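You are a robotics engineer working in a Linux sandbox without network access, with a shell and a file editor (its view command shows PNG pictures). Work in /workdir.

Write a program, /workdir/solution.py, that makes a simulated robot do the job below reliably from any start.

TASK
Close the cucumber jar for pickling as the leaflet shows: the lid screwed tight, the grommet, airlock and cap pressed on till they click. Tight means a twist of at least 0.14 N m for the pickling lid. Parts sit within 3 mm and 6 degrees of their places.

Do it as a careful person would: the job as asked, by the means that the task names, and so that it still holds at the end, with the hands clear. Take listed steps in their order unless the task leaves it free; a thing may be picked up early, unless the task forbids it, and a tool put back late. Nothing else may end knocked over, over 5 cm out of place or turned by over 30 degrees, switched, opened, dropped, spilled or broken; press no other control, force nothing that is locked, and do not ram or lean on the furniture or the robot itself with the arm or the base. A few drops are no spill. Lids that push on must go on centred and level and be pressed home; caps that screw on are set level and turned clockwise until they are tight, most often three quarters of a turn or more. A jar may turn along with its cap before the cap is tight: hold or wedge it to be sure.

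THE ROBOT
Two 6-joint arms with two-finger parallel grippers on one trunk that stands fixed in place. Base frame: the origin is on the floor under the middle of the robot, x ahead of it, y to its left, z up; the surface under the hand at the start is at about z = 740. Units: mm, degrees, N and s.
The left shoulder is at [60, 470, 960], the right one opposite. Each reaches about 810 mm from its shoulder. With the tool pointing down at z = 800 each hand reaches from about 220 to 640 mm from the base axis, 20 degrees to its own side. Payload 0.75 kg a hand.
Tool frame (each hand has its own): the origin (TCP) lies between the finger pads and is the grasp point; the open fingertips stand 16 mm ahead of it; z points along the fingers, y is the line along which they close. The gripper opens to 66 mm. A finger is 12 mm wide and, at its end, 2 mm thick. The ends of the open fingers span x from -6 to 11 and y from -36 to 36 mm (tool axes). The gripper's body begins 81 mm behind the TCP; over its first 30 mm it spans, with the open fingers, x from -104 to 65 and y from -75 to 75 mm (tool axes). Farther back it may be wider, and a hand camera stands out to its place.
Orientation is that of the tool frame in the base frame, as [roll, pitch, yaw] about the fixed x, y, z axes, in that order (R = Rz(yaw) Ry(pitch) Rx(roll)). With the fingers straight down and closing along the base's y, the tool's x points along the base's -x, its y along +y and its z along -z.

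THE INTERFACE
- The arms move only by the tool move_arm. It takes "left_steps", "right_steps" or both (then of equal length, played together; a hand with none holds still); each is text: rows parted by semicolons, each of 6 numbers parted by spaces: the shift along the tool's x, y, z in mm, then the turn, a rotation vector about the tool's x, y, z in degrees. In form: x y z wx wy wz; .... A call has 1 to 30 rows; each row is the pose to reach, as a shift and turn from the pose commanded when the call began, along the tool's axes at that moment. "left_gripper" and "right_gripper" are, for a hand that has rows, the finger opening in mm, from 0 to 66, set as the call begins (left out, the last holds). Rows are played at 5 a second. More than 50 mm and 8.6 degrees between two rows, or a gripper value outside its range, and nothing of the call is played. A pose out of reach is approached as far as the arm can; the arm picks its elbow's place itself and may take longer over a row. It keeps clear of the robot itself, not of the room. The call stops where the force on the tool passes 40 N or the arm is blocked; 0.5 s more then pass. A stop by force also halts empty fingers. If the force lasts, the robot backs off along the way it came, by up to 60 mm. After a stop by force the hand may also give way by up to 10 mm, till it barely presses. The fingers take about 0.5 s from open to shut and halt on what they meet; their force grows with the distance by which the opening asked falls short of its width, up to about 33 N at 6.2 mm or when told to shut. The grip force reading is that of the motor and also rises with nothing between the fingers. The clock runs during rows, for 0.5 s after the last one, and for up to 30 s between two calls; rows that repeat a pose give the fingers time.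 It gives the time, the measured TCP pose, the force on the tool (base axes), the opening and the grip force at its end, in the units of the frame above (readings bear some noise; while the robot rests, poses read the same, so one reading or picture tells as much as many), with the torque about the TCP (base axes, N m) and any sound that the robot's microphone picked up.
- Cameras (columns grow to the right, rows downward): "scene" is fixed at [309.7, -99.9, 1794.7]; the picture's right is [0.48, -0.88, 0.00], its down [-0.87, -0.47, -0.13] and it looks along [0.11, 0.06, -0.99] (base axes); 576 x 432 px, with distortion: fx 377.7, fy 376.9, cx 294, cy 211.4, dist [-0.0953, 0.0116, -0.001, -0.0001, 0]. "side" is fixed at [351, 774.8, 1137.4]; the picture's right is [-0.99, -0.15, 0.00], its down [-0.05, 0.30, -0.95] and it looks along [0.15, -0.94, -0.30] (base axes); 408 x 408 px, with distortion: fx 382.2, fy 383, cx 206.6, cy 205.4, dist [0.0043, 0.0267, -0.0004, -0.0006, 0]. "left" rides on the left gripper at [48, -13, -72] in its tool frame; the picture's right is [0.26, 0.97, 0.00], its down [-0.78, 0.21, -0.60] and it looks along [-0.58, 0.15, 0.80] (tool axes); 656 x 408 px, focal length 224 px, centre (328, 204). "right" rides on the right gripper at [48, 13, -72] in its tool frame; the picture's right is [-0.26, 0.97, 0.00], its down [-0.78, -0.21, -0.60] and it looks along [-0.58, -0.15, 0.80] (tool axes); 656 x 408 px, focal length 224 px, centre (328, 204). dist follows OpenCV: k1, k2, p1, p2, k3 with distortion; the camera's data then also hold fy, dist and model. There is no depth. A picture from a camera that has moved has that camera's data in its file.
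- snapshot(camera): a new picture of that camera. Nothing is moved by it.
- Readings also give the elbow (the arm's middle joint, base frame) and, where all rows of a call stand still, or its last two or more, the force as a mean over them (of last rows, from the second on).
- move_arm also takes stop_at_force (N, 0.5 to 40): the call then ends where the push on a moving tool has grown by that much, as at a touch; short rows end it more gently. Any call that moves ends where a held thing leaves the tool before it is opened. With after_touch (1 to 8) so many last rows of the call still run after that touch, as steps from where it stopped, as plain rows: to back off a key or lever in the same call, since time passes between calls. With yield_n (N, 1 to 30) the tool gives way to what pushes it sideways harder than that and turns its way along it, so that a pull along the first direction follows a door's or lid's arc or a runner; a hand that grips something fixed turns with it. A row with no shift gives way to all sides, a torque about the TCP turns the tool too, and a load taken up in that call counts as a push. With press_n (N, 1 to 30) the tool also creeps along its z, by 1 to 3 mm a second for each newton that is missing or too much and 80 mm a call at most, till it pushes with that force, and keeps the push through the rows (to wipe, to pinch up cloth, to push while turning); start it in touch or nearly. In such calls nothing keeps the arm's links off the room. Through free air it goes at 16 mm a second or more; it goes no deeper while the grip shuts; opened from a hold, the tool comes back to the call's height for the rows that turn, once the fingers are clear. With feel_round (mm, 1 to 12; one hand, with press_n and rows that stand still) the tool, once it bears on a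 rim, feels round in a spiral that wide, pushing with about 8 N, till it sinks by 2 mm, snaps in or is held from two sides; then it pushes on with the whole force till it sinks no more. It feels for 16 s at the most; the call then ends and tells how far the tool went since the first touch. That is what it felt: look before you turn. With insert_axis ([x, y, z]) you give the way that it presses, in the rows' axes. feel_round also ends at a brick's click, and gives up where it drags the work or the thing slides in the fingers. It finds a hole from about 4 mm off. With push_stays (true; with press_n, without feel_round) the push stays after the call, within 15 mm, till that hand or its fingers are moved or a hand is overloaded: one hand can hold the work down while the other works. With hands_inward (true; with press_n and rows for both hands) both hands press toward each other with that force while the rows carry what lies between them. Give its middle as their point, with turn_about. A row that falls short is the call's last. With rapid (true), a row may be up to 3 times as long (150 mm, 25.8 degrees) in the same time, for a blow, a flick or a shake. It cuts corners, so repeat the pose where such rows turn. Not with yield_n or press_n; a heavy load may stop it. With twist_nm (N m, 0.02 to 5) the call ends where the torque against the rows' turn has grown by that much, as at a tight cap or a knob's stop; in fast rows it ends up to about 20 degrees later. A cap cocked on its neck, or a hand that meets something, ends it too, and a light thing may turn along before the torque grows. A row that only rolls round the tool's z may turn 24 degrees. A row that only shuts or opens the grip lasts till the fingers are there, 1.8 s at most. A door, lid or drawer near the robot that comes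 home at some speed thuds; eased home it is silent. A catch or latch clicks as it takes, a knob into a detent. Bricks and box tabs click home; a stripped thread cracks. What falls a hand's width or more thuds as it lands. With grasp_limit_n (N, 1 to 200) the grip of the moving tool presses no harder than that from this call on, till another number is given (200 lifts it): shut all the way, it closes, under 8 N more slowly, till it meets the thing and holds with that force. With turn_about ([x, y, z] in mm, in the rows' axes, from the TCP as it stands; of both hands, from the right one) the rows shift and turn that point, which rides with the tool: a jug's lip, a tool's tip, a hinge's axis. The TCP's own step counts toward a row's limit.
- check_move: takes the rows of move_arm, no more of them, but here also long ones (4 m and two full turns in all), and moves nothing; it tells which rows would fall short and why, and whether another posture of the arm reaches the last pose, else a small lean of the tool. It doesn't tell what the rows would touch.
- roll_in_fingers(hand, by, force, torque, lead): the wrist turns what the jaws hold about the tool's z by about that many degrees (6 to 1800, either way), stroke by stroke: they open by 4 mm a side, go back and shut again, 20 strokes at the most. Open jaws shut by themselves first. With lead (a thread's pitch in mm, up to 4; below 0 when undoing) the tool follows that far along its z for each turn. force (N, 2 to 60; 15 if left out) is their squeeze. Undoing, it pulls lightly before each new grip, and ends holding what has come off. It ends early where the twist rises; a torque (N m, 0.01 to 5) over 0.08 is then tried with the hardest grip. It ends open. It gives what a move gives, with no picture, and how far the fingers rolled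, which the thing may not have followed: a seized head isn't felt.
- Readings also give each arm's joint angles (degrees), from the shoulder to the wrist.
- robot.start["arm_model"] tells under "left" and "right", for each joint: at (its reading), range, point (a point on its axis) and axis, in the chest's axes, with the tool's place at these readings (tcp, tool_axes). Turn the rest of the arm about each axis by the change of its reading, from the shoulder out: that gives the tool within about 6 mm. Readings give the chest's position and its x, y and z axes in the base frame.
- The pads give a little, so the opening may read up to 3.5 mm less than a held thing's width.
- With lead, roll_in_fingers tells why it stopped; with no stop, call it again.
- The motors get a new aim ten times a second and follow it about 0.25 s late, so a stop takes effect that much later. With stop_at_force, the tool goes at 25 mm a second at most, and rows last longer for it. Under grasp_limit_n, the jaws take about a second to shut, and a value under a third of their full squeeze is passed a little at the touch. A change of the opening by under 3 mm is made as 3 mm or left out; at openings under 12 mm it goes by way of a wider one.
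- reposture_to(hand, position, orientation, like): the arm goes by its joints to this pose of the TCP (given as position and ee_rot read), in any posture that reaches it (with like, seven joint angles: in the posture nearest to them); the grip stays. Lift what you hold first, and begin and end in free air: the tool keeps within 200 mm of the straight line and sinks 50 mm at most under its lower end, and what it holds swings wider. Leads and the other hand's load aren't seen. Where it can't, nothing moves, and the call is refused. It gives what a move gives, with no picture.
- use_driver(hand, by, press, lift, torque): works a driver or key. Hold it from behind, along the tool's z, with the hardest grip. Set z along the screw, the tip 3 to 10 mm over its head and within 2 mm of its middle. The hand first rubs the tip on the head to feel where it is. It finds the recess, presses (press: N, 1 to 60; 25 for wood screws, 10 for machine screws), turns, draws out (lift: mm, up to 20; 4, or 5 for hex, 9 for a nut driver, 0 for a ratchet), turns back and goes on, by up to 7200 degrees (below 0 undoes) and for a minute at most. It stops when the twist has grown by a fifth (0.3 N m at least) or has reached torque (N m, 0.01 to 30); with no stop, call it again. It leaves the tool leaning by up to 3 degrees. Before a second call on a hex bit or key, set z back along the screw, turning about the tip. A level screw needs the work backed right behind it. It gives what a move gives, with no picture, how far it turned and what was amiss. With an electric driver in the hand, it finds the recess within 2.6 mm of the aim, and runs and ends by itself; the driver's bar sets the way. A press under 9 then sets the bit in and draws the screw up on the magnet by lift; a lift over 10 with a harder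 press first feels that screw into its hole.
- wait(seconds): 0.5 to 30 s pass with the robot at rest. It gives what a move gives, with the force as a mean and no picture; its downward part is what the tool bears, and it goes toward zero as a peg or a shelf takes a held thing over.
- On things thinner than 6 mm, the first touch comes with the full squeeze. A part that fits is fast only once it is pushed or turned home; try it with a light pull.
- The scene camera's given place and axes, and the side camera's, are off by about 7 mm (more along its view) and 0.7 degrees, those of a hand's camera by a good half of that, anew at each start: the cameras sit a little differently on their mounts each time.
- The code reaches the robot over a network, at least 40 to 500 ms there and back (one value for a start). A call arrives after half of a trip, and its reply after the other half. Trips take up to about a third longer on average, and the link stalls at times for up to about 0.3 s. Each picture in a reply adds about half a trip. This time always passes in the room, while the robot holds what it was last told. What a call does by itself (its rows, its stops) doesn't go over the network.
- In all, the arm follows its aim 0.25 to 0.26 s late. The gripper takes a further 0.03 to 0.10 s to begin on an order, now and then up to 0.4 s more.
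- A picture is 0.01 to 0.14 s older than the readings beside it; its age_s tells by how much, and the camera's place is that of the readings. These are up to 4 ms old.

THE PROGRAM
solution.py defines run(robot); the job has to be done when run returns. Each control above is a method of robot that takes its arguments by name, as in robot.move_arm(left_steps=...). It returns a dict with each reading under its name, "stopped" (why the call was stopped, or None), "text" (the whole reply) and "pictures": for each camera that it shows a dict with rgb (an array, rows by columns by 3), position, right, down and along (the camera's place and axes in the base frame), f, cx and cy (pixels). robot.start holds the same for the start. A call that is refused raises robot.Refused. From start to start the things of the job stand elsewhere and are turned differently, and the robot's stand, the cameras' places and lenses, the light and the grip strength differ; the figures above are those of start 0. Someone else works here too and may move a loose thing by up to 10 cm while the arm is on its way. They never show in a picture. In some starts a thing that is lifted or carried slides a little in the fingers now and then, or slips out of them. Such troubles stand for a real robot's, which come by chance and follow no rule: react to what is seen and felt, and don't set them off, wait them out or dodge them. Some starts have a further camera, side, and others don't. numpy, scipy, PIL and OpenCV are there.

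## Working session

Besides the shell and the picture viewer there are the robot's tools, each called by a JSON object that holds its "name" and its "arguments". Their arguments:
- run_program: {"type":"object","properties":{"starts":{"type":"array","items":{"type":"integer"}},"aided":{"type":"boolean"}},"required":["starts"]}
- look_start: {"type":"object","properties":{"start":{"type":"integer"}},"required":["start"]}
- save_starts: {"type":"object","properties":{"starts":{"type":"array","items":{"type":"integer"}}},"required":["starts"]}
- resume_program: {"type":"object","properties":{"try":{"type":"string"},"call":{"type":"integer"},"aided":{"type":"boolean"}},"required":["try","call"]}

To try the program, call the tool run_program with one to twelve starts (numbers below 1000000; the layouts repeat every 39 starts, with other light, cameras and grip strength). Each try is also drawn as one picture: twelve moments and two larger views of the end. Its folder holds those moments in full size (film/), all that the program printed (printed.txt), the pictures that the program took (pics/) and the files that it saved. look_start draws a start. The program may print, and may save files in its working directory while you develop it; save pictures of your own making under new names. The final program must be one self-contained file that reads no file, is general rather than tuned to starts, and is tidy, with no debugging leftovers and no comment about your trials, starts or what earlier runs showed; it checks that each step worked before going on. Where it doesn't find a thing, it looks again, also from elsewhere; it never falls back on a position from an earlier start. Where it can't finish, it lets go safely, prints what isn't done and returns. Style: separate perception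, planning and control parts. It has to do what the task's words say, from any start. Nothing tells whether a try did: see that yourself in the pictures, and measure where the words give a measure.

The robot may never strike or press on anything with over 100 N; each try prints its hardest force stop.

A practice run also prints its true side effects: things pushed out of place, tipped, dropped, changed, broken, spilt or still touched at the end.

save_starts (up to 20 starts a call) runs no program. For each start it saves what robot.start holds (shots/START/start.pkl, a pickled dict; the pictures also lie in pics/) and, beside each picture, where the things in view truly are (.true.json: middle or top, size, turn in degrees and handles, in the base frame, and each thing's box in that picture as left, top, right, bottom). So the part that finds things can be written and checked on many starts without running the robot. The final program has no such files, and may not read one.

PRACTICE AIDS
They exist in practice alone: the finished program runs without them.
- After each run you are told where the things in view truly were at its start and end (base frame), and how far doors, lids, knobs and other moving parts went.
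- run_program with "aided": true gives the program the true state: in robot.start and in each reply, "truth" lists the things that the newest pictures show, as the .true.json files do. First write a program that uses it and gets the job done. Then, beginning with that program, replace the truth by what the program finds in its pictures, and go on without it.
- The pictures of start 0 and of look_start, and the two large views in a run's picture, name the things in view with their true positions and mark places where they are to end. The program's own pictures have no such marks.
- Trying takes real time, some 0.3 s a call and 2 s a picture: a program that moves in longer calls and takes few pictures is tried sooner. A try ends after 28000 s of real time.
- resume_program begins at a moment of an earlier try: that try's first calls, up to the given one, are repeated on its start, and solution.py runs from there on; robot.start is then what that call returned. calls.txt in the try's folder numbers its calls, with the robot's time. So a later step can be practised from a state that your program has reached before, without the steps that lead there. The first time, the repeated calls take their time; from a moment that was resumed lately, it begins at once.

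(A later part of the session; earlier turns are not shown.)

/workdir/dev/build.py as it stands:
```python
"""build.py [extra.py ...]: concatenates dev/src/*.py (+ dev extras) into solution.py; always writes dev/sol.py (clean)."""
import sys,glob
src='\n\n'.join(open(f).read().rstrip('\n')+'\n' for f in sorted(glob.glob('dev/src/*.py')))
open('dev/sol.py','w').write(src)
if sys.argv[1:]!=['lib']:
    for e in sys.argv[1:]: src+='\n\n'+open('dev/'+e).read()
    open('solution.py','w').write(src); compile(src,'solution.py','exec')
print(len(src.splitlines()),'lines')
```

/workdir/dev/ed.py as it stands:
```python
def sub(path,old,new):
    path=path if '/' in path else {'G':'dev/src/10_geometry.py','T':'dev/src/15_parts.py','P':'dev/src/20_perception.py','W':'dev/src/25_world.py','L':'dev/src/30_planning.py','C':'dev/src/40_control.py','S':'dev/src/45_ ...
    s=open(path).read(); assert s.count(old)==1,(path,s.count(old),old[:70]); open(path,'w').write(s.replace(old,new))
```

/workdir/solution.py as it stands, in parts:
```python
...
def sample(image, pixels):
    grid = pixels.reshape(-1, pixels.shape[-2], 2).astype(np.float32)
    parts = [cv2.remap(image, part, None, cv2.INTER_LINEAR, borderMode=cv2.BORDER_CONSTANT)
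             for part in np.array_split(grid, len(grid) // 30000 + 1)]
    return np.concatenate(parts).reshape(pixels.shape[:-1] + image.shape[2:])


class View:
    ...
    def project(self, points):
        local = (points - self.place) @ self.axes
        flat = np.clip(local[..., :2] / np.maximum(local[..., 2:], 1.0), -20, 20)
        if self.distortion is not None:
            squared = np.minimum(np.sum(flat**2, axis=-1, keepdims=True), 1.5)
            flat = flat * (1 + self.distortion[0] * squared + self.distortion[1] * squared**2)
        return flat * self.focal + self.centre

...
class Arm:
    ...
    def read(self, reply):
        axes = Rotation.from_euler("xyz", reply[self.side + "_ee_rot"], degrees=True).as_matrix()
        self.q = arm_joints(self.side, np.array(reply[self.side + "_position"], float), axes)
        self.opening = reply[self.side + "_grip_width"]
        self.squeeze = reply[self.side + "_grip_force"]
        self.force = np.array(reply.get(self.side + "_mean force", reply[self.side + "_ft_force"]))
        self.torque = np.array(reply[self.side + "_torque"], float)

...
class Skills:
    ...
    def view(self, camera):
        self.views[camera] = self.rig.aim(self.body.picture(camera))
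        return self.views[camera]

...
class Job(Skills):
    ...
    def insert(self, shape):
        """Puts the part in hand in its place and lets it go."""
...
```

```bash
cd /workdir && cat dev/src/40_control.py && grep -n "GRIPS" -A14 dev/src/30_planning.py | head -70 && cat dev/t_slips.py | head -40; ls runs | tail -5
```

```text
# =============================================================================================
# Control: moving the soft arms
# =============================================================================================

JOINT_STIFFNESS = np.array([1.4, 4.4, 4.1, 1.5, 2.0, 1.0])         # N m per degree
JOINT_FRICTION = np.array([0.22, 0.68, 0.38, 0.06, 0.06, 0.22])    # in degrees of command
ROW_SHIFT, ROW_TURN, MOST_ROWS = 45.0, 8.0, 30
SETTLING_TIME = 0.3            # pictures lag, and an arm still sways when its move ends


def gravity_lead(q):
    """How far the command has to lead the joints to bear the arm's weight."""
    upper, fore = np.sin(np.radians([q[1] + 11.0, q[1] + q[2]]))
    return np.array([0.0, -1.15 * upper - 0.45 * fore, -0.35 * fore, 0.0, -0.25, 0.0])


def push_lead(side, q, push, point):
    """How far the command has to lead for a point of the tool to push straight down."""
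    return -push * np.degrees(arm_jacobian(side, q, point)[2]) / 1000 / JOINT_STIFFNESS


def row_lengths(side, path):
    """How many rows of the greatest length it takes from each point of a joint path to the next."""
    _, _, tcp, axes = arm_chain(side, path)
    shift = np.linalg.norm(np.diff(tcp, axis=0), axis=1)
    swing = np.linalg.norm(rotvec_of(axes[1:] @ np.swapaxes(axes[:-1], 1, 2)), axis=1)
    return np.maximum(shift / ROW_SHIFT, swing / ROW_TURN) + 1e-9


def interpolated(path, marks, at):
    """The joint angles at some marks, of a path whose points have the given marks."""
    return np.column_stack([np.interp(at, marks, joint) for joint in np.transpose(path)])


def in_reach(path):
    if not np.isfinite(path).all():
        raise Trouble("a pose is out of reach")


class Arm:
    """One arm's readings, and the joint angles that it is thought to be commanded to."""

    def __init__(self, side, reply):
        self.side = side
        self.read(reply)
        self.mounts = []           # where each picture put the camera in the tool frame
        self.bias = np.zeros(6)    # the lead that is needed beyond gravity_lead
        self.restart()

    def restart(self):
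        """At the start and after a stop, the arm is commanded to stay where it is."""
        self.command = self.holding(self.q)
        self.drag = np.zeros(6)    # how far each joint's friction is taken up, from -1 to 1

    def read(self, reply):
        axes = Rotation.from_euler("xyz", reply[self.side + "_ee_rot"], degrees=True).as_matrix()
        self.q = arm_joints(self.side, np.array(reply[self.side + "_position"], float), axes)
        self.opening = reply[self.side + "_grip_width"]
        self.squeeze = reply[self.side + "_grip_force"]
        self.force = np.array(reply.get(self.side + "_mean force", reply[self.side + "_ft_force"]))
        self.torque = np.array(reply[self.side + "_torque"], float)

    def read_view(self, view):
        """A picture brings no readings, but its camera's given pose tells the joint angles."""
        axes = view.given_axes @ hand_camera(self.side)[1].T
        self.mounts.append((view.given_place - arm_chain(self.side, self.q)[2]) @ axes)
        tcp = view.given_place - axes @ np.median(self.mounts, axis=0)
        self.q = arm_joints(self.side, tcp, axes)
        view.q, view.opening = self.q, self.opening

    def holding(self, q):
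        """The command under which the joints rest at q without any strain."""
        return q + gravity_lead(q) + self.bias

    def learn_bias(self):
        self.bias += 0.5 * (self.command - JOINT_FRICTION * self.drag - self.holding(self.q))

    def steps(self, commands):
        """The rows that take the command through these joint angles; they then count as sent."""
        _, _, tcp, axes = arm_chain(self.side, np.vstack([self.command, commands]))
        rows = np.hstack([(tcp[1:] - tcp[0]) @ axes[0], rotvec_of(axes[0].T @ axes[1:])])
        for change in np.diff(np.vstack([self.command, commands]), axis=0):
            self.drag = np.clip(self.drag + change / JOINT_FRICTION, -1, 1)
        self.command = np.array(commands[-1])
        return "; ".join(" ".join(f"{value:.3f}" for value in row) for row in rows)

    def commands_along(self, path, push=0.0, point=(0.0, 0.0, 0.0)):
        """Commands for a joint path, led by what weight, friction and a push will hold back."""
        commands = []
        for before, q in zip([self.q, *path], path):
            lead = push_lead(self.side, q, push, point)
            way = np.tanh((q - before + np.clip(lead, -0.3, 0.3)) / 0.2)
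            commands.append(self.holding(q) + lead + JOINT_FRICTION * way)
        return commands


class Body:
    """The robot's two arms, its cameras and its microphone."""

    def __init__(self, robot):
        self.robot = robot
        self.arms = {side: Arm(side, robot.start) for side in SIDES}
        self.clicks = 0            # how many fits were heard to snap in and not to pop out again
        self.leaning = False       # whether an arm leant on something during the last move
        self.slipping = False      # whether that move ended as a held thing left its place

    def listen(self, reply):
        heard = str(reply.get("heard"))
        self.clicks += heard.count("snap") + heard.count("click") - heard.count("pop")
        return reply

    def send(self, commands, opening=None, **options):
        """Plays joint commands, given for each arm that moves; tells why they stopped, if so."""
        paths = {side: in_reach([self.arms[side].command, *commands[side]]) for side in commands}
        lengths = np.max([row_lengths(side, path) for side, path in paths.items()], axis=0)
        marks = np.concatenate([row + np.linspace(0, 1, int(length / 1.04) + 2)[1:]
                                for row, length in enumerate(lengths)])
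        self.leaning = False
        for batch in np.array_split(marks, (len(marks) - 1) // MOST_ROWS + 1):
            for side, path in paths.items():
                rows = interpolated(path, np.arange(len(path)), batch)
                options[side + "_steps"] = self.arms[side].steps(rows)
                if opening is not None:
                    options[side + "_gripper"] = float(opening)
            reply = self.listen(self.robot.move_arm(**options))
            self.leaning |= "leant on" in reply["text"]
            self.slipping = "left the tool" in str(reply["stopped"])
            for arm in self.arms.values():
                arm.read(reply)
            if reply["stopped"]:
                for side in paths:
                    self.arms[side].restart()
                return reply["stopped"]
        return None

    def travel(self, paths, opening=None):
        """Moves one arm or both through free air along joint paths, easing into the end."""
        fine, marks = {}, {}
        for side, path in paths.items():
            corners = [self.arms[side].command, *self.arms[side].commands_along(in_reach(path))]
            fine[side] = np.vstack([np.linspace(a, b, 40) for a, b in zip(corners, corners[1:])])
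            marks[side] = np.r_[0.0, np.cumsum(row_lengths(side, fine[side]))]
        length = max(0.3, *(each[-1] for each in marks.values()))
        rows = int(np.ceil(length + 0.6))
        shares = np.r_[np.linspace(0, 1 - min(0.25 / length, 0.4), rows + 1)[1:], 1.0]
        stopped = self.send({side: interpolated(fine[side], marks[side], shares * marks[side][-1])
                             for side in paths}, opening)
        if stopped:
            raise Trouble(f"the arm did not get there: {stopped}")
        for side in paths:
            self.arms[side].learn_bias()

    def bear(self, side, path, push, point, **options):
        """Follows a fine joint path while a point of the tool pushes straight down."""
        arm = self.arms[side]
        commands = arm.commands_along(in_reach(path), push, point)
        return self.send({side: [(arm.command + commands[0]) / 2, *commands]}, **options)

    def relax(self, side):
        """Takes all strain off the joints where they stand."""
        arm = self.arms[side]
        self.send({side: np.linspace(arm.command, arm.holding(arm.q), 4)[1:]})

    def grip(self, side, opening, rows=2, **options):
        self.send({side: [self.arms[side].command] * rows}, opening, **options)

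    def miss(self, side, goal, point):
        """How far a point of the tool is from where it would be at the goal's joint angles."""
        _, _, tcp, axes = arm_chain(side, in_reach([goal, self.arms[side].q]))
        return np.subtract(*(tcp + axes @ point))

    def nudge(self, side, goal, point, height_weight=0.7):
        """Moves a point of the tool a short way to its goal, sparing joints that would reverse."""
        arm = self.arms[side]
        slope = arm_jacobian(side, arm.q, point)
        weights = np.array([2.0, 2.0, height_weight, 1.2, 1.2, 0.3])
        wanted = np.r_[self.miss(side, goal, point), slope[3:] @ (goal - arm.q)] * weights
        slope = slope * weights[:, None]
        options = []
        for used in product((0, 1), repeat=3):
            part = slope * np.r_[used, 1, 1, 1]
            change = np.linalg.solve(part.T @ part + 0.3 * np.eye(6), part.T @ wanted)
            slack = np.tanh(np.abs(change) / 0.03) * JOINT_FRICTION * (np.sign(change) - arm.drag)
            doubt = part * (0.25 * np.abs(slack) + 0.06)
            options.append((np.sum((wanted - part @ change)**2) + np.sum(doubt**2), change + slack))
        change = min(options, key=lambda option: option[0])[1]
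        rows = int(np.linalg.norm(wanted[:3] / weights[:3]) / 8) + 1
        shares = np.r_[1:rows + 1, rows] / rows
        stopped = self.send({side: arm.command + np.outer(shares, change)})
        if stopped and not self.slipping:
            raise Trouble(f"the hand has met something: {stopped}")

    def picture(self, camera):
        time.sleep(SETTLING_TIME)
        view = View(camera, self.listen(self.robot.snapshot(camera=camera))["pictures"][camera])
        if camera in SIDES:
            self.arms[camera].read_view(view)
        return view
20:GRIPS = {PRESS: [Grip(6.7, 28, 17, 25, 6)],
21-         WEIGHT: [Grip(14.7, 26, 16, 30, 4)],
22-         LID: [Grip(20.5, 28, 20, 60, 7)],
23-         GROMMET: [Grip(12.9, 12.5, 6, 3, 6)],
24-         AIRLOCK: [Grip(16.5, 70, 50, 30, 8), Grip(16.5, 70, 50, 30, 3.5),
25-                   Grip(16.5, 82, 62, 30, 3.5), Grip(16.5, 52, 36, 30, 3.5)],
26-         FLOAT: [Grip(11.5, 35, 30, 10, 4)],
27-         CAP: [Grip(20.0, 8, 3, 10, 6)]}
28-UNDER_CAP = Grip(16.5, 52, 38, 30, 10)
29-# Where the fingertips bear on the parts that are pressed home.
30-TOUCHES = {GROMMET: Grip(7.5, GROMMET.height), AIRLOCK: Grip(14.5, AIRLOCK.height),
31-           CAP: Grip(3.0, CAP.height)}
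32-FINGERTIP_X, FINGERTIP_Z = 2.5, 18.0
33-WIDE_OPEN, SHUT = 66.0, 3.0
34-HOVER = 55.0
--
214:        lean, grips = angle_between(thing.axis, UP), GRIPS[thing.shape]
215-        stances = []
216-        for side, grip, tilt in product(self.world.hands, grips if unusual else grips[:1], TILTS):
217-            stance = Stance(side, grip, held_pose(thing.shape, grip, tilt))
218-            slant = abs(abs(tilt) - lean)
219-            if slant <= (95 if unusual or thing.shape is AIRLOCK else 50):
220-                stance = self.headed(stance, thing, rise)
221-            stances.append(stance.charged((slant / 30)**2 + (grip is not grips[0])))
222-        return stances
223-
224-    def stances_under_cap(self, airlock, rise):
225-        """Stances on the airlock that lean far enough for the shut fingers to miss its cap."""
226-        return [self.headed(Stance(side, UNDER_CAP, held_pose(AIRLOCK, UNDER_CAP, tilt)),
227-                            airlock, rise).charged((tilt / 60)**2)
228-                for side, tilt in product(self.world.hands, TILTS) if 35 < abs(tilt) < 95]
--
251:        grip, options = GRIPS[LID][0], []
252-        for arm, tilt in product(self.world.hands, DOWNWARD_TILTS):
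253-            stance = Stance(arm, grip, held_pose(LID, grip, tilt), HEADINGS)
254-            costs, q = self.heading_costs(stance, lid, 25), self.joints(stance, lid)
255-            usable = (costs < 9) & (q[:, 2] > least_bend)
256-            smooth = np.abs(q - np.roll(q, 1, axis=0)).max(axis=1) < 2.5 * HEADING_STEP
257-            smooth &= np.roll(usable, 1)
258-            for start in np.flatnonzero(usable):
259-                steps = np.argmin(np.r_[smooth[start - np.arange(int(160 / HEADING_STEP))], False])
260-                span = steps * HEADING_STEP
261-                if span >= 30:
262-                    mean = costs[start - np.arange(steps + 1)].mean()
263-                    cost = 300 / span + (tilt / 20)**2 + 0.5 * mean + (arm != side)
264-                    options.append((replace(stance, heading=HEADINGS[start], cost=cost), span))
265-        return options
"""Natural slips in aided logs: where they happened and how the part came to rest."""
import glob,pickle,re,numpy as np
NAME={'press':'pickle press','weight':'pickling weight','lid':'pickling lid','grommet':'grommet','airlock':'airlock','float':'airlock float','cap':'airlock cap'}
for f in sorted(glob.glob('/workdir/runs/0[2-9]*/log.txt')):
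    run=f.split('/')[-2]
    if int(run[:3]) in (25,28) or int(run[:3])<21: continue
    L=open(f).read().splitlines(); ev=[]
    for i,l in enumerate(L):
        m=re.search(r'TROUBLE the (\w+) has slipped',l)
        if m:
            j=[x for x in L[max(0,i-8):i] if 'left the tool' in x and ' mv ' in x]
            ev.append((int((j[0] if j else l).split()[0]),m[1],re.search(r'row (\d+)',j[0])[1] if j and 'row' in j[0] else '-'))
    if not ev: continue
    try: h=open(f[:-7]+'rec.pkl','rb')
    except Exception: continue
    R=[]
    while True:
        try: nm,kw,r=pickle.load(h)
        except Exception: break
        r.pop('pictures',None); R.append((nm,kw,r))
    for n,s,row in ev:
        if n>=len(R): continue
        side='left' if 'left_steps' in R[n][1] else 'right'; p=np.array(R[n][2].get(side+'_position',[0,0,0])); T={}
        for k in range(min(n+14,len(R))):
            for t in R[k][2].get('truth') or []:
                if k>=n or t['name']=='cucumber jar': T[t['name']]=t
        j=np.array(T['cucumber jar']['centre']) if 'cucumber jar' in T else p*0; t=T.get(NAME[s])
        print(run,s,'row',row,'from jar %.0f z %.0f'%(np.hypot(*(p-j)[:2]),p[2]),'rest',t and ('%.0f off, z %.0f tilt %s'%(np.hypot(*(t['centre']-j)[:2]),t['centre'][2],t['tilt'])))
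079_start214
079_start216
079_start218
079_start222
079_start227
```

```bash
cd /workdir && awk 'length>100' solution.py | wc -l; grep -n -i -E "open\(|pickle\b|truth|debug|TODO|trial|start [0-9]|run [0-9]|imwrite|\.save" solution.py; python3 -m pyflakes solution.py 2>&1 | head; sed -n 1,40p solution.py; timeout 500 python3 dev/mock.py 3 2>&1 | tail -12
```

```text
0
778:        light, trial = np.log(view.image.max(axis=2) + 20), view.project(points - shifts)
779:        steps = sample(light, trial + outward) - sample(light, trial - outward)
python3.13: No module named pyflakes
"""Closes the cucumber jar for pickling: press, weight, lid, grommet, airlock, float, cap.

The file has five parts: geometry, perception, planning, control and the job itself.
Lengths are in mm, angles in degrees, forces in N and torques in N m.
"""
import time
from contextlib import suppress
from copy import copy
from dataclasses import dataclass, field, replace
from functools import cache
from itertools import product

import cv2
import numpy as np
from scipy.linalg import block_diag
from scipy.spatial.transform import Rotation

# =============================================================================================
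# Geometry: rotations, the arms and the parts
# =============================================================================================

UP = np.array([0.0, 0.0, 1.0])
LEVEL = np.array([1.0, 1.0, 0.0])
SIDES = {"left": -1, "right": 1}
JOINT_MIN = np.array([-175.0, -104.0, 2.0, -175.0, -105.0, -175.0])
JOINT_MAX = np.array([175.0, 70.0, 178.0, 175.0, 126.0, 175.0])
UPPER_ARM = np.array([60.0, 0.0, 300.0])
FOREARM = 300.0
WRIST_TO_TCP = 199.7


class Trouble(Exception):
    """A step did not work out; the message says what was seen or felt."""


def unit(v):
    return v / np.maximum(np.linalg.norm(v, axis=-1, keepdims=True), 1e-9)


def level_length(v):
press: in place
weight: in place
lid: tight, with a twist of 0.32 N m read at the wrist
lid: in place
grommet: in place
airlock: in place
float: in place
cap: in place
3 ok sim 454 calls 253 pics 69 cpu 14 on 7 clicks 3 turn 440 [(209, 'lid', np.float32(0.34)), (219, 'lid', np.float32(0.19)), (238, 'lid', np.float32(0.34)), (250, 'lid', np.float32(0.25))]
```

```bash
cd /workdir && cat dev/src/25_world.py
```

```text
LEAFLET_HEIGHT, LEAFLET_DEPTH, LEAFLET_LEAN = 268.0, 200.0, np.radians(28.0)
# Where a dropped part can stay on the closed jar: on which part, how high on it, how far out.
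LEDGES = (LID, 17.2, 46), (LID, 35.5, 20), (AIRLOCK, 92.3, 16)


@dataclass(frozen=True)
class Obstacle:
    """A thing with flat faces: a point, the faces' outward normals and their distances from it."""
    origin: np.ndarray
    normals: tuple
    offsets: tuple

    def distance(self, points):
        return np.max((points - self.origin) @ np.transpose(self.normals) - self.offsets, axis=-1)


def level_grid(xs, ys, z):
    return np.stack(np.meshgrid(xs, ys, [z]), axis=-1)[:, :, 0]


def largest_patch(grid, mask):
    """The points of a grid in the largest patch of its mask, specks and cracks ignored."""
    mask = cv2.morphologyEx(mask.astype(np.uint8), cv2.MORPH_OPEN, np.ones((3, 3)))
    mask = cv2.morphologyEx(mask, cv2.MORPH_CLOSE, np.ones((5, 5)))
    count, labels = cv2.connectedComponents(mask)
    return max((grid[labels == label] for label in range(1, count)), key=len, default=[])


def find_leaflet(view, things):
    """The leaflet, which stands like a tent, from the straight line of its foot; or None."""
    grid = level_grid(np.arange(380.0, 900, 4), np.arange(-520.0, 520, 4), TABLE_Z)
    white = sample(view.likeness(WHITE_COLOUR) * view.free_of(things), view.project(grid))
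    cells = largest_patch(grid, white > 0.3)
    if len(cells) < 400:
        return None

    def front(away):
        return cells[cells @ away < np.percentile(cells @ away, 0.3) + 20]

    away = max(about(2, np.arange(-40.0, 41))[:, :, 0], key=lambda way: len(front(way)))
    across = np.cross(UP, away)
    low, high = np.percentile(front(away) @ across, [0, 100])
    foot = away * np.min(front(away) @ away) + across * (low + high) / 2 + TABLE_Z * UP
    face, half = UP * np.sin(LEAFLET_LEAN) - away * np.cos(LEAFLET_LEAN), max((high - low) / 2, 210)
    return Obstacle(foot, (face, away, across, -across, UP),
                    (0, LEAFLET_DEPTH, half, half, LEAFLET_HEIGHT))


def find_block(views, things):
    """The wooden block, from the rectangle of its top; or None."""
    block, score = search_table(views, [resting(BLOCK)], things)
    if score < 0.3:
        return None
    span = np.arange(-80.0, 80, 1.5)
    grid = block.foot + level_grid(span, span, BLOCK.height)
    seen = np.array([sample(view.free_of(things), view.project(grid)) for view in views])
    alike = np.array([sample(view.likeness(BLOCK.colour), view.project(grid)) for view in views])
    share = np.sum(seen * alike, axis=0) / (seen.sum(axis=0) + 0.1)
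    cells = largest_patch(grid, share >= 0.6 * np.percentile(share, 90))
    middle, sides, angle = cv2.minAreaRect(cells[:, :2].astype(np.float32))
    x, y, _ = about(2, angle).T
    return Obstacle(np.r_[middle, TABLE_Z], (x, -x, y, -y, UP),
                    (*np.repeat(sides, 2) / 2 + 1, BLOCK.height))


class World:
    """Where the things are: those on the table, and the stack of parts in and on the jar."""

    GUIDES = (PRESS, WEIGHT, LID, FLOAT, CAP)

    def __init__(self):
        self.rig = Rig()
        self.things, self.marks, self.stack, self.obstacles = {}, {}, [JAR], []
        self.hands = list(SIDES)   # those whose cameras can be worked by

    def others(self, *shapes):
        return [thing for shape, thing in self.things.items() if shape not in shapes]

    def put(self, thing):
        """Records a new pose; earlier sightings of the part no longer tell where it is."""
        self.things[thing.shape] = thing
        self.marks.pop(thing.shape, None)

    def remove(self, shape):
        self.things.pop(shape, None)
        self.marks.pop(shape, None)

    @property
    def anchor(self):
        """The part of the stack that shows best where the jar stands."""
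        return next(shape for shape in (LID, WEIGHT, PRESS, JAR) if shape in self.stack)

    def move_stack(self, anchor):
        """Records a new pose of the anchor; the rest of the stack follows it over the table."""
        shift = (anchor.foot - self.things.get(anchor.shape, anchor).foot) * LEVEL
        for shape in self.stack:
            self.put(anchor if shape is anchor.shape else self.things[shape].moved(shift))

    def calibrate(self, views):
        """Learns the rig's errors from the fingers and from the parts of the plainest colours.

        Tells whether enough of these parts were in sight.
        """
        rig = self.rig
        rig.forget()
        self.things, self.marks = {}, {}
        for camera in self.hands + ["scene"]:
            rig.wood[camera] = wood_tone(taken_by(camera, views))
        for side in self.hands:
            rig.learn_mount(taken_by(side, views))
        for view in views:
            rig.aim(view)
        for shape in self.GUIDES:
            found = [(view, *search_table([view], [resting(shape)])) for view in views]
            found = [each for each in found if each[2] > 0.45]
            if len(found) < 2:
                continue
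            middles = np.array([thing.middle for _, thing, _ in found])
            votes = np.exp(-(np.linalg.norm(middles - middles[:, None], axis=2) / 80)**2)
            votes = max(votes * [score**2 for _, _, score in found], key=np.sum)
            self.things[shape] = resting(shape, votes @ middles / votes.sum())
            self.marks[shape] = rig.add_landmark(self.things[shape].middle)
            for (view, thing, _), vote in zip(found, votes):
                if vote > 0.05:
                    rig.add_sighting(view, self.marks[shape], thing)
        if len(self.marks) < 3:
            return False
        self.adjust(views, (20, 8, 3))
        for doubt in (4.0, 1.5):
            rig.sightings = []
            for view in views:
                self.sight(view, self.marks, doubt)
            self.adjust(views)
        return True

    def adjust(self, views, scales=(2.5,)):
        self.rig.adjust(scales)
        for shape, mark in self.marks.items():
            thing = self.things[shape]
            self.things[shape] = thing.moved(self.rig.landmarks[mark] - thing.middle)
        for view in views:
            self.rig.aim(view)

    def over_jar(self, thing):
        return JAR in self.things and level_length(thing.middle - self.things[JAR].foot) < 45

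    def cover(self, view, thing, held=None):
        """The things that may hide part of this one in a view."""
        def nearer(other):
            if self.over_jar(thing) and self.over_jar(other):
                return order.index(other.shape) > order.index(thing.shape)
            return (np.linalg.norm((other.middle - view.place)[:2])
                    < np.linalg.norm((thing.middle - view.place)[:2]))

        order = (JAR,) + PARTS
        cover = [other for other in self.others(thing.shape) if nearer(other)]
        return cover + ([held.carried(*self.rig.tool(view.camera, view.q))] if held else [])

    def fit(self, view, thing, spread, held=None):
        """The part's outline fitted in a view, or None if it is out of sight there."""
        cover = self.cover(view, thing, held)
        points, _, contour = outline(thing, view.place, 5)
        if np.mean(sample(view.free_of(cover), view.project(points[contour])[None])) < 0.25:
            return None
        return fit_outline(view, thing, spread, cover)

    def bare(self, view, shape):
        """Whether a part shows in its own colour, and so has no clear part over it."""
        fit = self.fit(view, self.things[shape], spread_of(1.5, 1))
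        return bool(fit) and fit.good and fit.colour > 0.5

    def fit_either_way(self, views, thing, spread, trust=0.0):
        """Fits in the views that show the part; a lying one is also tried end for end."""
        guesses = [(thing, trust)]
        if abs(thing.axis[2]) < 0.05:
            middle = 2 * skin(thing).mean(axis=0) - thing.middle
            guesses.append((resting(thing.shape, middle, -thing.axis), 0.0))
        options = []
        for guess, merit in guesses:
            fits = {view: fit for view in views if (fit := self.fit(view, guess, spread))}
            merit += sum(fit.support**2 + 0.25 * fit.hollow for fit in fits.values())
            if thing.shape is AIRLOCK:
                merit += sum(stem_contrast(view, fit.thing) for view, fit in fits.items())
            options.append((merit, list(fits.values())))
        return max(options, key=lambda option: option[0])[1]

    def sight(self, view, shapes, doubt):
        """Adds what a view shows of the landmarks to the calibration."""
        for shape in shapes:
            fit = self.fit(view, self.things[shape], spread_of(doubt, doubt))
            if fit and fit.good:
                self.rig.add_sighting(view, self.marks[shape], fit.thing, fit.information)

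    def identify(self, thing, views):
        """The best fit of all the ways that a part may rest at this place, or None.

        With two views, it may also be found propped up on something else.
        """
        def fitted(pose):
            fits = [self.fit(view, pose, spread_of(4, 1.2, 0, 6 * pose.lying)) for view in views]
            return list(filter(None, fits))

        def evidence(fits):
            return sum(map(Fit.evidence, fits))

        shape = thing.shape
        fits = max(map(fitted, table_poses(shape, shape.leans, thing.middle)), key=evidence)
        if len(views) == 2 and not (fits and min(fit.support for fit in fits) > 0.75):
            guesses = [pose.moved(rise * UP) for rise in (5, 20)
                       for pose in table_poses(shape, {25, *shape.leans}, thing.middle, 6)]
            propped = agreed_pose(views, product(guesses, [spread_of(5, 5, 10, 15)]))
            if propped and evidence(rivals := fitted(propped)) > 1.2 * evidence(fits):
                fits = rivals
        return max((fit for fit in fits if fit.good), key=Fit.evidence, default=None)

    def search_stack(self, shape, views):
        """Looks in two views for a part that has fallen on the closed jar; gives it, or None."""
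        span, found = np.arange(-45.0, 46, 3), []
        for ledge, height, radius in LEDGES:
            if ledge in self.stack:
                shifts = level_grid(span, span, height - TABLE_Z).reshape(-1, 3)
                shifts = shifts[level_length(shifts) < radius] + self.things[ledge].foot
                found += [best_shift(views, pose, shifts, WHITE_COLOUR)
                          for pose in table_poses(shape, {30, *shape.leans}, count=12)]
        found.sort(key=lambda each: -each[1])
        guesses = [thing for thing, score in found[:40] if score > 0.2]
        return agreed_pose(views, product(guesses, [spread_of(2.5, 2.5, 8, 10)]))

    def search(self, poses, views, doubted=()):
        """Looks all over the table for a part in one of these poses; gives it roughly, or None."""
        shape = poses[0].shape
        taken = self.others(shape, *(self.stack if shape in self.stack else ()))
        thing, score = search_table(views, poses, taken, doubted)
        if score < 0.3:
            return None
        fits = self.fit_either_way(views, thing, spread_of(4, 0.5, 0, 8 * thing.lying))
        found = [fit.thing for fit in fits if fit.good]
        if not found:
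            fit = self.identify(thing, views)
            return fit.thing if fit else thing if score > 0.5 else None
        axis = unit(np.median([each.axis for each in found], axis=0))
        middle = np.r_[np.median([each.middle for each in found], axis=0)[:2], thing.middle[2]]
        return Thing(shape, middle - axis * shape.height / 2, axis)
```

```bash
cd /workdir && sed -n 765,790p solution.py && grep -n "trial" dev/src/*.py
```

```text
        points = both_fingers(points, view.opening).reshape(-1, 3)
        tangents = both_fingers(unit(runs[[i for i, _ in picks]]), 0).reshape(-1, 3)

        def pixels(values):
            view.place, view.axes = self.mount(side, values)
            view.focal = view.given_focal * (1 + values[15] / 100)
            return view.project(points)

        values = np.zeros(16)
        outward = unit(pixels(values) - view.project(points + tangents))[:, ::-1] * [-1, 1]
        outward *= np.repeat([2.5, -2.5], len(picks))[:, None]
        span = np.arange(-11.0, 12)
        shifts = np.stack(np.meshgrid(span, span, np.arange(-10.5, 11, 1.5)), -1).reshape(-1, 1, 3)
        light, trial = np.log(view.image.max(axis=2) + 20), view.project(points - shifts)
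        steps = sample(light, trial + outward) - sample(light, trial - outward)
        values[9:12] = shifts[np.argmax(np.abs(steps.mean(axis=1))), 0]
        mean, stiffness = self.priors[side]
        for reach in (5, 3, 2, 2):
            pixels(values)
            found, normals, strength = view.edges(points, tangents, reach)
            values, information = gauss_newton(
                lambda x: (1.5 * strength * np.sum((pixels(x) - found) * normals, axis=1))[:, None],
                values, mean, stiffness, reach / 3)
        self.values[side], self.priors[side] = values, (values, stiffness + information)

    def add_landmark(self, point):
dev/src/20_perception.py:538:        light, trial = np.log(view.image.max(axis=2) + 20), view.project(points - shifts)
dev/src/20_perception.py:539:        steps = sample(light, trial + outward) - sample(light, trial - outward)
```

```bash
cd /workdir && python3 - <<'E'
import sys
sys.path.insert(0,'dev')
from ed import sub
sub('P','''        light, trial = np.log(view.image.max(axis=2) + 20), view.project(points - shifts)
        steps = sample(light, trial + outward) - sample(light, trial - outward)
''','''        light, places = np.log(view.image.max(axis=2) + 20), view.project(points - shifts)
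        steps = sample(light, places + outward) - sample(light, places - outward)
''')
E
python3 dev/build.py && md5sum solution.py && python3 - <<'E'
# unused-name check
import ast,re,collections
src=open('/workdir/solution.py').read(); t=ast.parse(src)
names=collections.Counter(re.findall(r'[A-Za-z_]\w*',src))
defs=set()
for n in ast.walk(t):
    if isinstance(n,(ast.FunctionDef,ast.ClassDef)): defs.add(n.name)
    if isinstance(n,ast.Name) and isinstance(n.ctx,ast.Store): defs.add(n.id)
    if isinstance(n,ast.alias): defs.add((n.asname or n.name).split('.')[0])
    if isinstance(n,ast.Attribute) and isinstance(n.ctx,ast.Store): defs.add(n.attr)
print([d for d in defs if names[d]<2])
E
h=$(md5sum solution.py | cut -c1-8); cp solution.py dev/solution_$h.py
```

```text
2483 lines
9d7d43304c1284a10681fa364a121806  solution.py
['run']
```

{"name": "run_program", "arguments": {"starts": [273,274,275,276,277,278,279,280]}}

```text
start 273: the program ran to its end; ended at 726 s after 423 calls; force stops 0; side effects: none; picture: runs/080_start273/film.png
truly, at the start (base frame, mm): cucumber jar middle [414.0, -275.0, 822.0], turned -85.0 degrees; pickle press middle [490.0, 63.0, 759.0], turned -114.0 degrees; pickling weight middle [455.0, 194.0, 757.0], turned -97.0 degrees; airlock float middle [346.0, -361.0, 761.0], turned 143.0 degrees; pickling lid middle [605.0, 208.0, 758.0], turned 75.0 degrees; grommet middle [382.0, 87.0, 748.0], turned -148.0 degrees; airlock middle [564.0, -120.0, 757.0], turned 45.0 degrees; airlock cap middle [358.0, -95.0, 746.0], turned -89.0 degrees; airlock block middle [550.0, -250.0, 754.0], turned -90.0 degrees
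truly, at the end (base frame, mm): cucumber jar middle [414.0, -275.0, 822.0], turned -89.0 degrees; pickle press middle [415.0, -275.0, 881.0], turned -164.0 degrees; pickling weight middle [414.0, -275.0, 883.0], turned -159.0 degrees; airlock float middle [413.0, -275.0, 971.0], turned -116.0 degrees; pickling lid middle [414.0, -275.0, 909.0], turned -100.0 degrees; grommet middle [414.0, -275.0, 928.0], turned 94.0 degrees; airlock middle [414.0, -275.0, 962.0], turned -24.0 degrees; airlock cap middle [414.0, -275.0, 1007.0], turned -109.0 degrees
press: in place
weight: in place
lid: tight, with a twist of 0.68 N m read at the wrist
lid: in place
grommet: the arm did not get there: stopped in row 4 (right hand): the held thing left the tool; the commanded pose is now the measured one
grommet: the arm did not get there: stopped in row 4 (left hand): the held thing left the tool; the commanded pose is now the measured one
grommet: in place
airlock: in place
float: in place
cap: in place

start 274: the program ran to its end; ended at 502 s after 368 calls; force stops 0; side effects: none; picture: runs/080_start274/film.png
truly, at the start (base frame, mm): cucumber jar middle [407.0, -173.0, 822.0], turned 112.0 degrees; pickle press middle [351.0, -27.0, 759.0], turned -155.0 degrees; pickling weight middle [545.0, -138.0, 757.0], turned 75.0 degrees; airlock float middle [523.0, -283.0, 761.0], turned 40.0 degrees; pickling lid middle [447.0, 136.0, 758.0], turned 100.0 degrees; grommet middle [372.0, -266.0, 748.0], turned -107.0 degrees; airlock middle [337.0, -359.0, 757.0], turned -144.0 degrees; airlock cap middle [304.0, -151.0, 746.0], turned 75.0 degrees; airlock block middle [450.0, -300.0, 754.0], turned -90.0 degrees; pickling leaflet middle [706.0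, -167.0, 873.0], turned -92.0 degrees
truly, at the end (base frame, mm): cucumber jar middle [407.0, -172.0, 822.0], turned 110.0 degrees; pickle press middle [409.0, -171.0, 881.0], turned -173.0 degrees; pickling weight middle [409.0, -172.0, 883.0], turned 79.0 degrees; airlock float middle [407.0, -172.0, 971.0], turned 56.0 degrees; pickling lid middle [407.0, -172.0, 909.0], turned -26.0 degrees; grommet middle [407.0, -172.0, 928.0], turned 64.0 degrees; airlock middle [407.0, -172.0, 962.0], turned -115.0 degrees; airlock cap middle [407.0, -172.0, 1007.0], turned 1.0 degrees; pinwheel middle [300.0, 756.0, 755.0], turned 11.0 degrees
press: in place
weight: in place
lid: tight, with a twist of 0.70 N m read at the wrist
lid: in place
grommet: in place
airlock: in place
float: in place
cap: in place

start 275: the program ran to its end; ended at 458 s after 347 calls; force stops 0; side effects: none; picture: runs/080_start275/film.png
truly, at the start (base frame, mm): cucumber jar middle [510.0, -69.0, 822.0], turned 93.0 degrees; pickle press middle [268.0, -89.0, 759.0], turned 20.0 degrees; pickling weight middle [370.0, 138.0, 757.0], turned 16.0 degrees; airlock float middle [490.0, -235.0, 761.0], turned -56.0 degrees; pickling lid middle [493.0, 73.0, 758.0], turned -170.0 degrees; grommet middle [583.0, -159.0, 748.0], turned -101.0 degrees; airlock middle [408.0, -94.0, 757.0], turned 4.0 degrees; airlock cap middle [570.0, -347.0, 746.0], turned -119.0 degrees; airlock block middle [450.0, -350.0, 754.0], turned -90.0 degrees
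truly, at the end (base frame, mm): cucumber jar middle [480.0, -115.0, 822.0], turned 79.0 degrees; pickle press middle [481.0, -115.0, 881.0], turned -9.0 degrees; pickling weight middle [481.0, -115.0, 883.0], turned -19.0 degrees; airlock float middle [479.0, -116.0, 971.0], turned -47.0 degrees; pickling lid middle [480.0, -115.0, 909.0], turned 79.0 degrees; grommet middle [480.0, -115.0, 928.0], turned -155.0 degrees; airlock middle [480.0, -115.0, 962.0], turned 143.0 degrees; airlock cap middle [480.0, -115.0, 1007.0], turned -87.0 degrees; pinwheel middle [300.0, 706.0, 755.0], turned 11.0 degrees; pinwheel middle [380.0, 706.0, 755.0], turned -100.0 degrees; pinwheel middle [460.0, 706.0, 755.0], turned 8.0 degrees; airlock block middle [450.0, -350.0, 754.0], turned -90.0 degrees; baking sheet middle [380.0, 745.0, 744.0], turned -90.0 degrees; pinwheel middle [300.0, 784.0, 755.0], turned -45.0 degrees; pinwheel middle [380.0, 784.0, 755.0], turned 94.0 degrees
press: in place
weight: in place
lid: tight, with a twist of 0.66 N m read at the wrist
lid: in place
grommet: in place
airlock: in place
float: in place
cap: in place

start 276: the program ran to its end; ended at 457 s after 338 calls; force stops 0; side effects: none; picture: runs/080_start276/film.png
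truly, at the start (base frame, mm): cucumber jar middle [441.0, 18.0, 822.0], turned -146.0 degrees; pickle press middle [330.0, 205.0, 759.0], turned 161.0 degrees; pickling weight middle [328.0, 408.0, 757.0], turned -34.0 degrees; airlock float middle [285.0, -128.0, 761.0], turned -119.0 degrees; pickling lid middle [518.0, 230.0, 758.0], turned -166.0 degrees; grommet middle [469.0, -382.0, 748.0], turned 154.0 degrees; airlock middle [489.0, -270.0, 757.0], turned -84.0 degrees; airlock cap middle [328.0, -26.0, 746.0], turned -142.0 degrees; airlock block middle [450.0, -150.0, 754.0], turned -90.0 degrees; pickling leaflet middle [718.0, 133.0, 873.0], turned -82.0 degrees
truly, at the end (base frame, mm): cucumber jar middle [441.0, 18.0, 822.0], turned -147.0 degrees; pickle press middle [441.0, 17.0, 881.0], turned -166.0 degrees; pickling weight middle [441.0, 17.0, 883.0], turned 9.0 degrees; airlock float middle [439.0, 18.0, 971.0], turned -99.0 degrees; pickling lid middle [441.0, 18.0, 909.0], turned 67.0 degrees; grommet middle [441.0, 18.0, 928.0], turned 140.0 degrees; airlock middle [441.0, 18.0, 962.0], turned -53.0 degrees; airlock cap middle [441.0, 18.0, 1007.0], turned -133.0 degrees
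press: in place
weight: in place
lid: tight, with a twist of 0.60 N m read at the wrist
lid: in place
grommet: in place
airlock: in place
float: in place
cap: in place

start 277: the program ran to its end; ended at 427 s after 326 calls; force stops 0; side effects: none; picture: runs/080_start277/film.png
truly, at the start (base frame, mm): cucumber jar middle [353.0, -89.0, 822.0], turned 144.0 degrees; pickle press middle [291.0, 83.0, 759.0], turned -155.0 degrees; pickling weight middle [284.0, 249.0, 757.0], turned 134.0 degrees; airlock float middle [231.0, -469.0, 761.0], turned -60.0 degrees; pickling lid middle [524.0, 144.0, 758.0], turned -146.0 degrees; grommet middle [258.0, -308.0, 748.0], turned -61.0 degrees; airlock middle [376.0, -269.0, 757.0], turned -51.0 degrees; airlock cap middle [429.0, -498.0, 746.0], turned 81.0 degrees
truly, at the end (base frame, mm): cucumber jar middle [353.0, -90.0, 823.0], turned 142.0 degrees; pickle press middle [354.0, -91.0, 881.0], turned -173.0 degrees; pickling weight middle [353.0, -90.0, 883.0], turned -172.0 degrees; airlock float middle [354.0, -88.0, 971.0], turned 48.0 degrees; pickling lid middle [353.0, -90.0, 909.0], turned 116.0 degrees; grommet middle [353.0, -90.0, 928.0], turned -12.0 degrees; airlock middle [353.0, -90.0, 962.0], turned -124.0 degrees; airlock cap middle [353.0, -90.0, 1007.0], turned 134.0 degrees; pinwheel middle [300.0, 706.0, 755.0], turned 11.0 degrees; pinwheel middle [380.0, 706.0, 755.0], turned -100.0 degrees; pinwheel middle [460.0, 706.0, 755.0], turned 8.0 degrees; baking sheet middle [380.0, 745.0, 744.0], turned -90.0 degrees; airlock block middle [450.0, -350.0, 754.0], turned -90.0 degrees; pinwheel middle [300.0, 784.0, 755.0], turned -45.0 degrees; pinwheel middle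 [380.0, 784.0, 755.0], turned 94.0 degrees
press: in place
weight: in place
lid: tight, with a twist of 0.55 N m read at the wrist
lid: in place
grommet: in place
airlock: in place
float: in place
cap: in place

start 278: the program ran to its end; ended at 476 s after 326 calls; force stops 0; side effects: none; picture: runs/080_start278/film.png
truly, at the start (base frame, mm): cucumber jar middle [336.0, -29.0, 822.0], turned -116.0 degrees; pickle press middle [465.0, -35.0, 759.0], turned -149.0 degrees; pickling weight middle [266.0, 161.0, 757.0], turned 54.0 degrees; airlock float middle [235.0, -264.0, 761.0], turned 33.0 degrees; pickling lid middle [450.0, 125.0, 758.0], turned -176.0 degrees; grommet middle [296.0, -394.0, 748.0], turned -167.0 degrees; airlock middle [514.0, -332.0, 757.0], turned 47.0 degrees; airlock cap middle [393.0, -392.0, 746.0], turned -19.0 degrees; airlock block middle [400.0, -250.0, 754.0], turned -90.0 degrees; pickling leaflet middle [647.0, -27.0, 873.0], turned -85.0 degrees
truly, at the end (base frame, mm): cucumber jar middle [338.0, -30.0, 823.0], turned -122.0 degrees; pickle press middle [337.0, -30.0, 881.0], turned -144.0 degrees; pickling weight middle [337.0, -30.0, 883.0], turned 48.0 degrees; airlock float middle [337.0, -31.0, 971.0], turned -32.0 degrees; pickling lid middle [338.0, -30.0, 909.0], turned 57.0 degrees; grommet middle [338.0, -30.0, 928.0], turned -47.0 degrees; airlock middle [338.0, -30.0, 962.0], turned -139.0 degrees; airlock cap middle [338.0, -30.0, 1007.0], turned 26.0 degrees; pinwheel middle [330.0, 806.0, 755.0], turned -100.0 degrees; pinwheel middle [250.0, 806.0, 755.0], turned 11.0 degrees
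press: in place
weight: in place
lid: tight, with a twist of 0.59 N m read at the wrist
lid: in place
grommet: in place
airlock: in place
float: in place
cap: in place

start 279: the program ran to its end; ended at 471 s after 338 calls; force stops 0; side effects: none; picture: runs/080_start279/film.png
truly, at the start (base frame, mm): cucumber jar middle [424.0, -154.0, 822.0], turned -152.0 degrees; pickle press middle [280.0, 58.0, 759.0], turned -2.0 degrees; pickling weight middle [410.0, 200.0, 757.0], turned 46.0 degrees; airlock float middle [556.0, -112.0, 761.0], turned 36.0 degrees; pickling lid middle [414.0, 39.0, 758.0], turned -93.0 degrees; grommet middle [438.0, -386.0, 748.0], turned 124.0 degrees; airlock middle [282.0, -46.0, 757.0], turned 126.0 degrees; airlock cap middle [333.0, -468.0, 746.0], turned -95.0 degrees; airlock block middle [450.0, -300.0, 754.0], turned -90.0 degrees
truly, at the end (base frame, mm): cucumber jar middle [331.0, -157.0, 822.0], turned -151.0 degrees; pickle press middle [331.0, -157.0, 881.0], turned -22.0 degrees; pickling weight middle [331.0, -158.0, 883.0], turned 11.0 degrees; airlock float middle [330.0, -157.0, 971.0], turned 45.0 degrees; pickling lid middle [331.0, -157.0, 909.0], turned 171.0 degrees; grommet middle [331.0, -157.0, 928.0], turned 180.0 degrees; airlock middle [331.0, -157.0, 962.0], turned 140.0 degrees; airlock cap middle [331.0, -157.0, 1007.0], turned -52.0 degrees; pinwheel middle [300.0, 756.0, 755.0], turned 11.0 degrees; pinwheel middle [380.0, 756.0, 755.0], turned -100.0 degrees; pinwheel middle [460.0, 756.0, 755.0], turned 8.0 degrees
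press: in place
weight: in place
lid: tight, with a twist of 0.30 N m read at the wrist
lid: in place
grommet: in place
airlock: in place
float: in place
cap: in place

start 280: the program ran to its end; ended at 533 s after 369 calls; force stops 0; side effects: none; picture: runs/080_start280/film.png
truly, at the start (base frame, mm): cucumber jar middle [496.0, -53.0, 822.0], turned -79.0 degrees; pickle press middle [263.0, 69.0, 759.0], turned -176.0 degrees; pickling weight middle [309.0, 284.0, 757.0], turned 45.0 degrees; airlock float middle [303.0, -240.0, 761.0], turned -44.0 degrees; pickling lid middle [475.0, 134.0, 758.0], turned 83.0 degrees; grommet middle [244.0, -230.0, 748.0], turned 100.0 degrees; airlock middle [363.0, -47.0, 757.0], turned -117.0 degrees; airlock cap middle [564.0, -324.0, 746.0], turned -13.0 degrees; airlock block middle [450.0, -200.0, 754.0], turned -90.0 degrees
truly, at the end (base frame, mm): cucumber jar middle [497.0, -53.0, 822.0], turned -84.0 degrees; pickle press middle [498.0, -54.0, 881.0], turned 156.0 degrees; pickling weight middle [498.0, -55.0, 883.0], turned -78.0 degrees; airlock float middle [495.0, -54.0, 971.0], turned 56.0 degrees; pickling lid middle [497.0, -53.0, 909.0], turned -91.0 degrees; grommet middle [497.0, -53.0, 928.0], turned 7.0 degrees; airlock middle [497.0, -53.0, 962.0], turned 112.0 degrees; airlock cap middle [497.0, -53.0, 1007.0], turned 35.0 degrees
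press: in place
weight: in place
lid: tight, with a twist of 0.68 N m read at the wrist
lid: in place
grommet: in place
airlock: in place
float: in place
cap: in place
```

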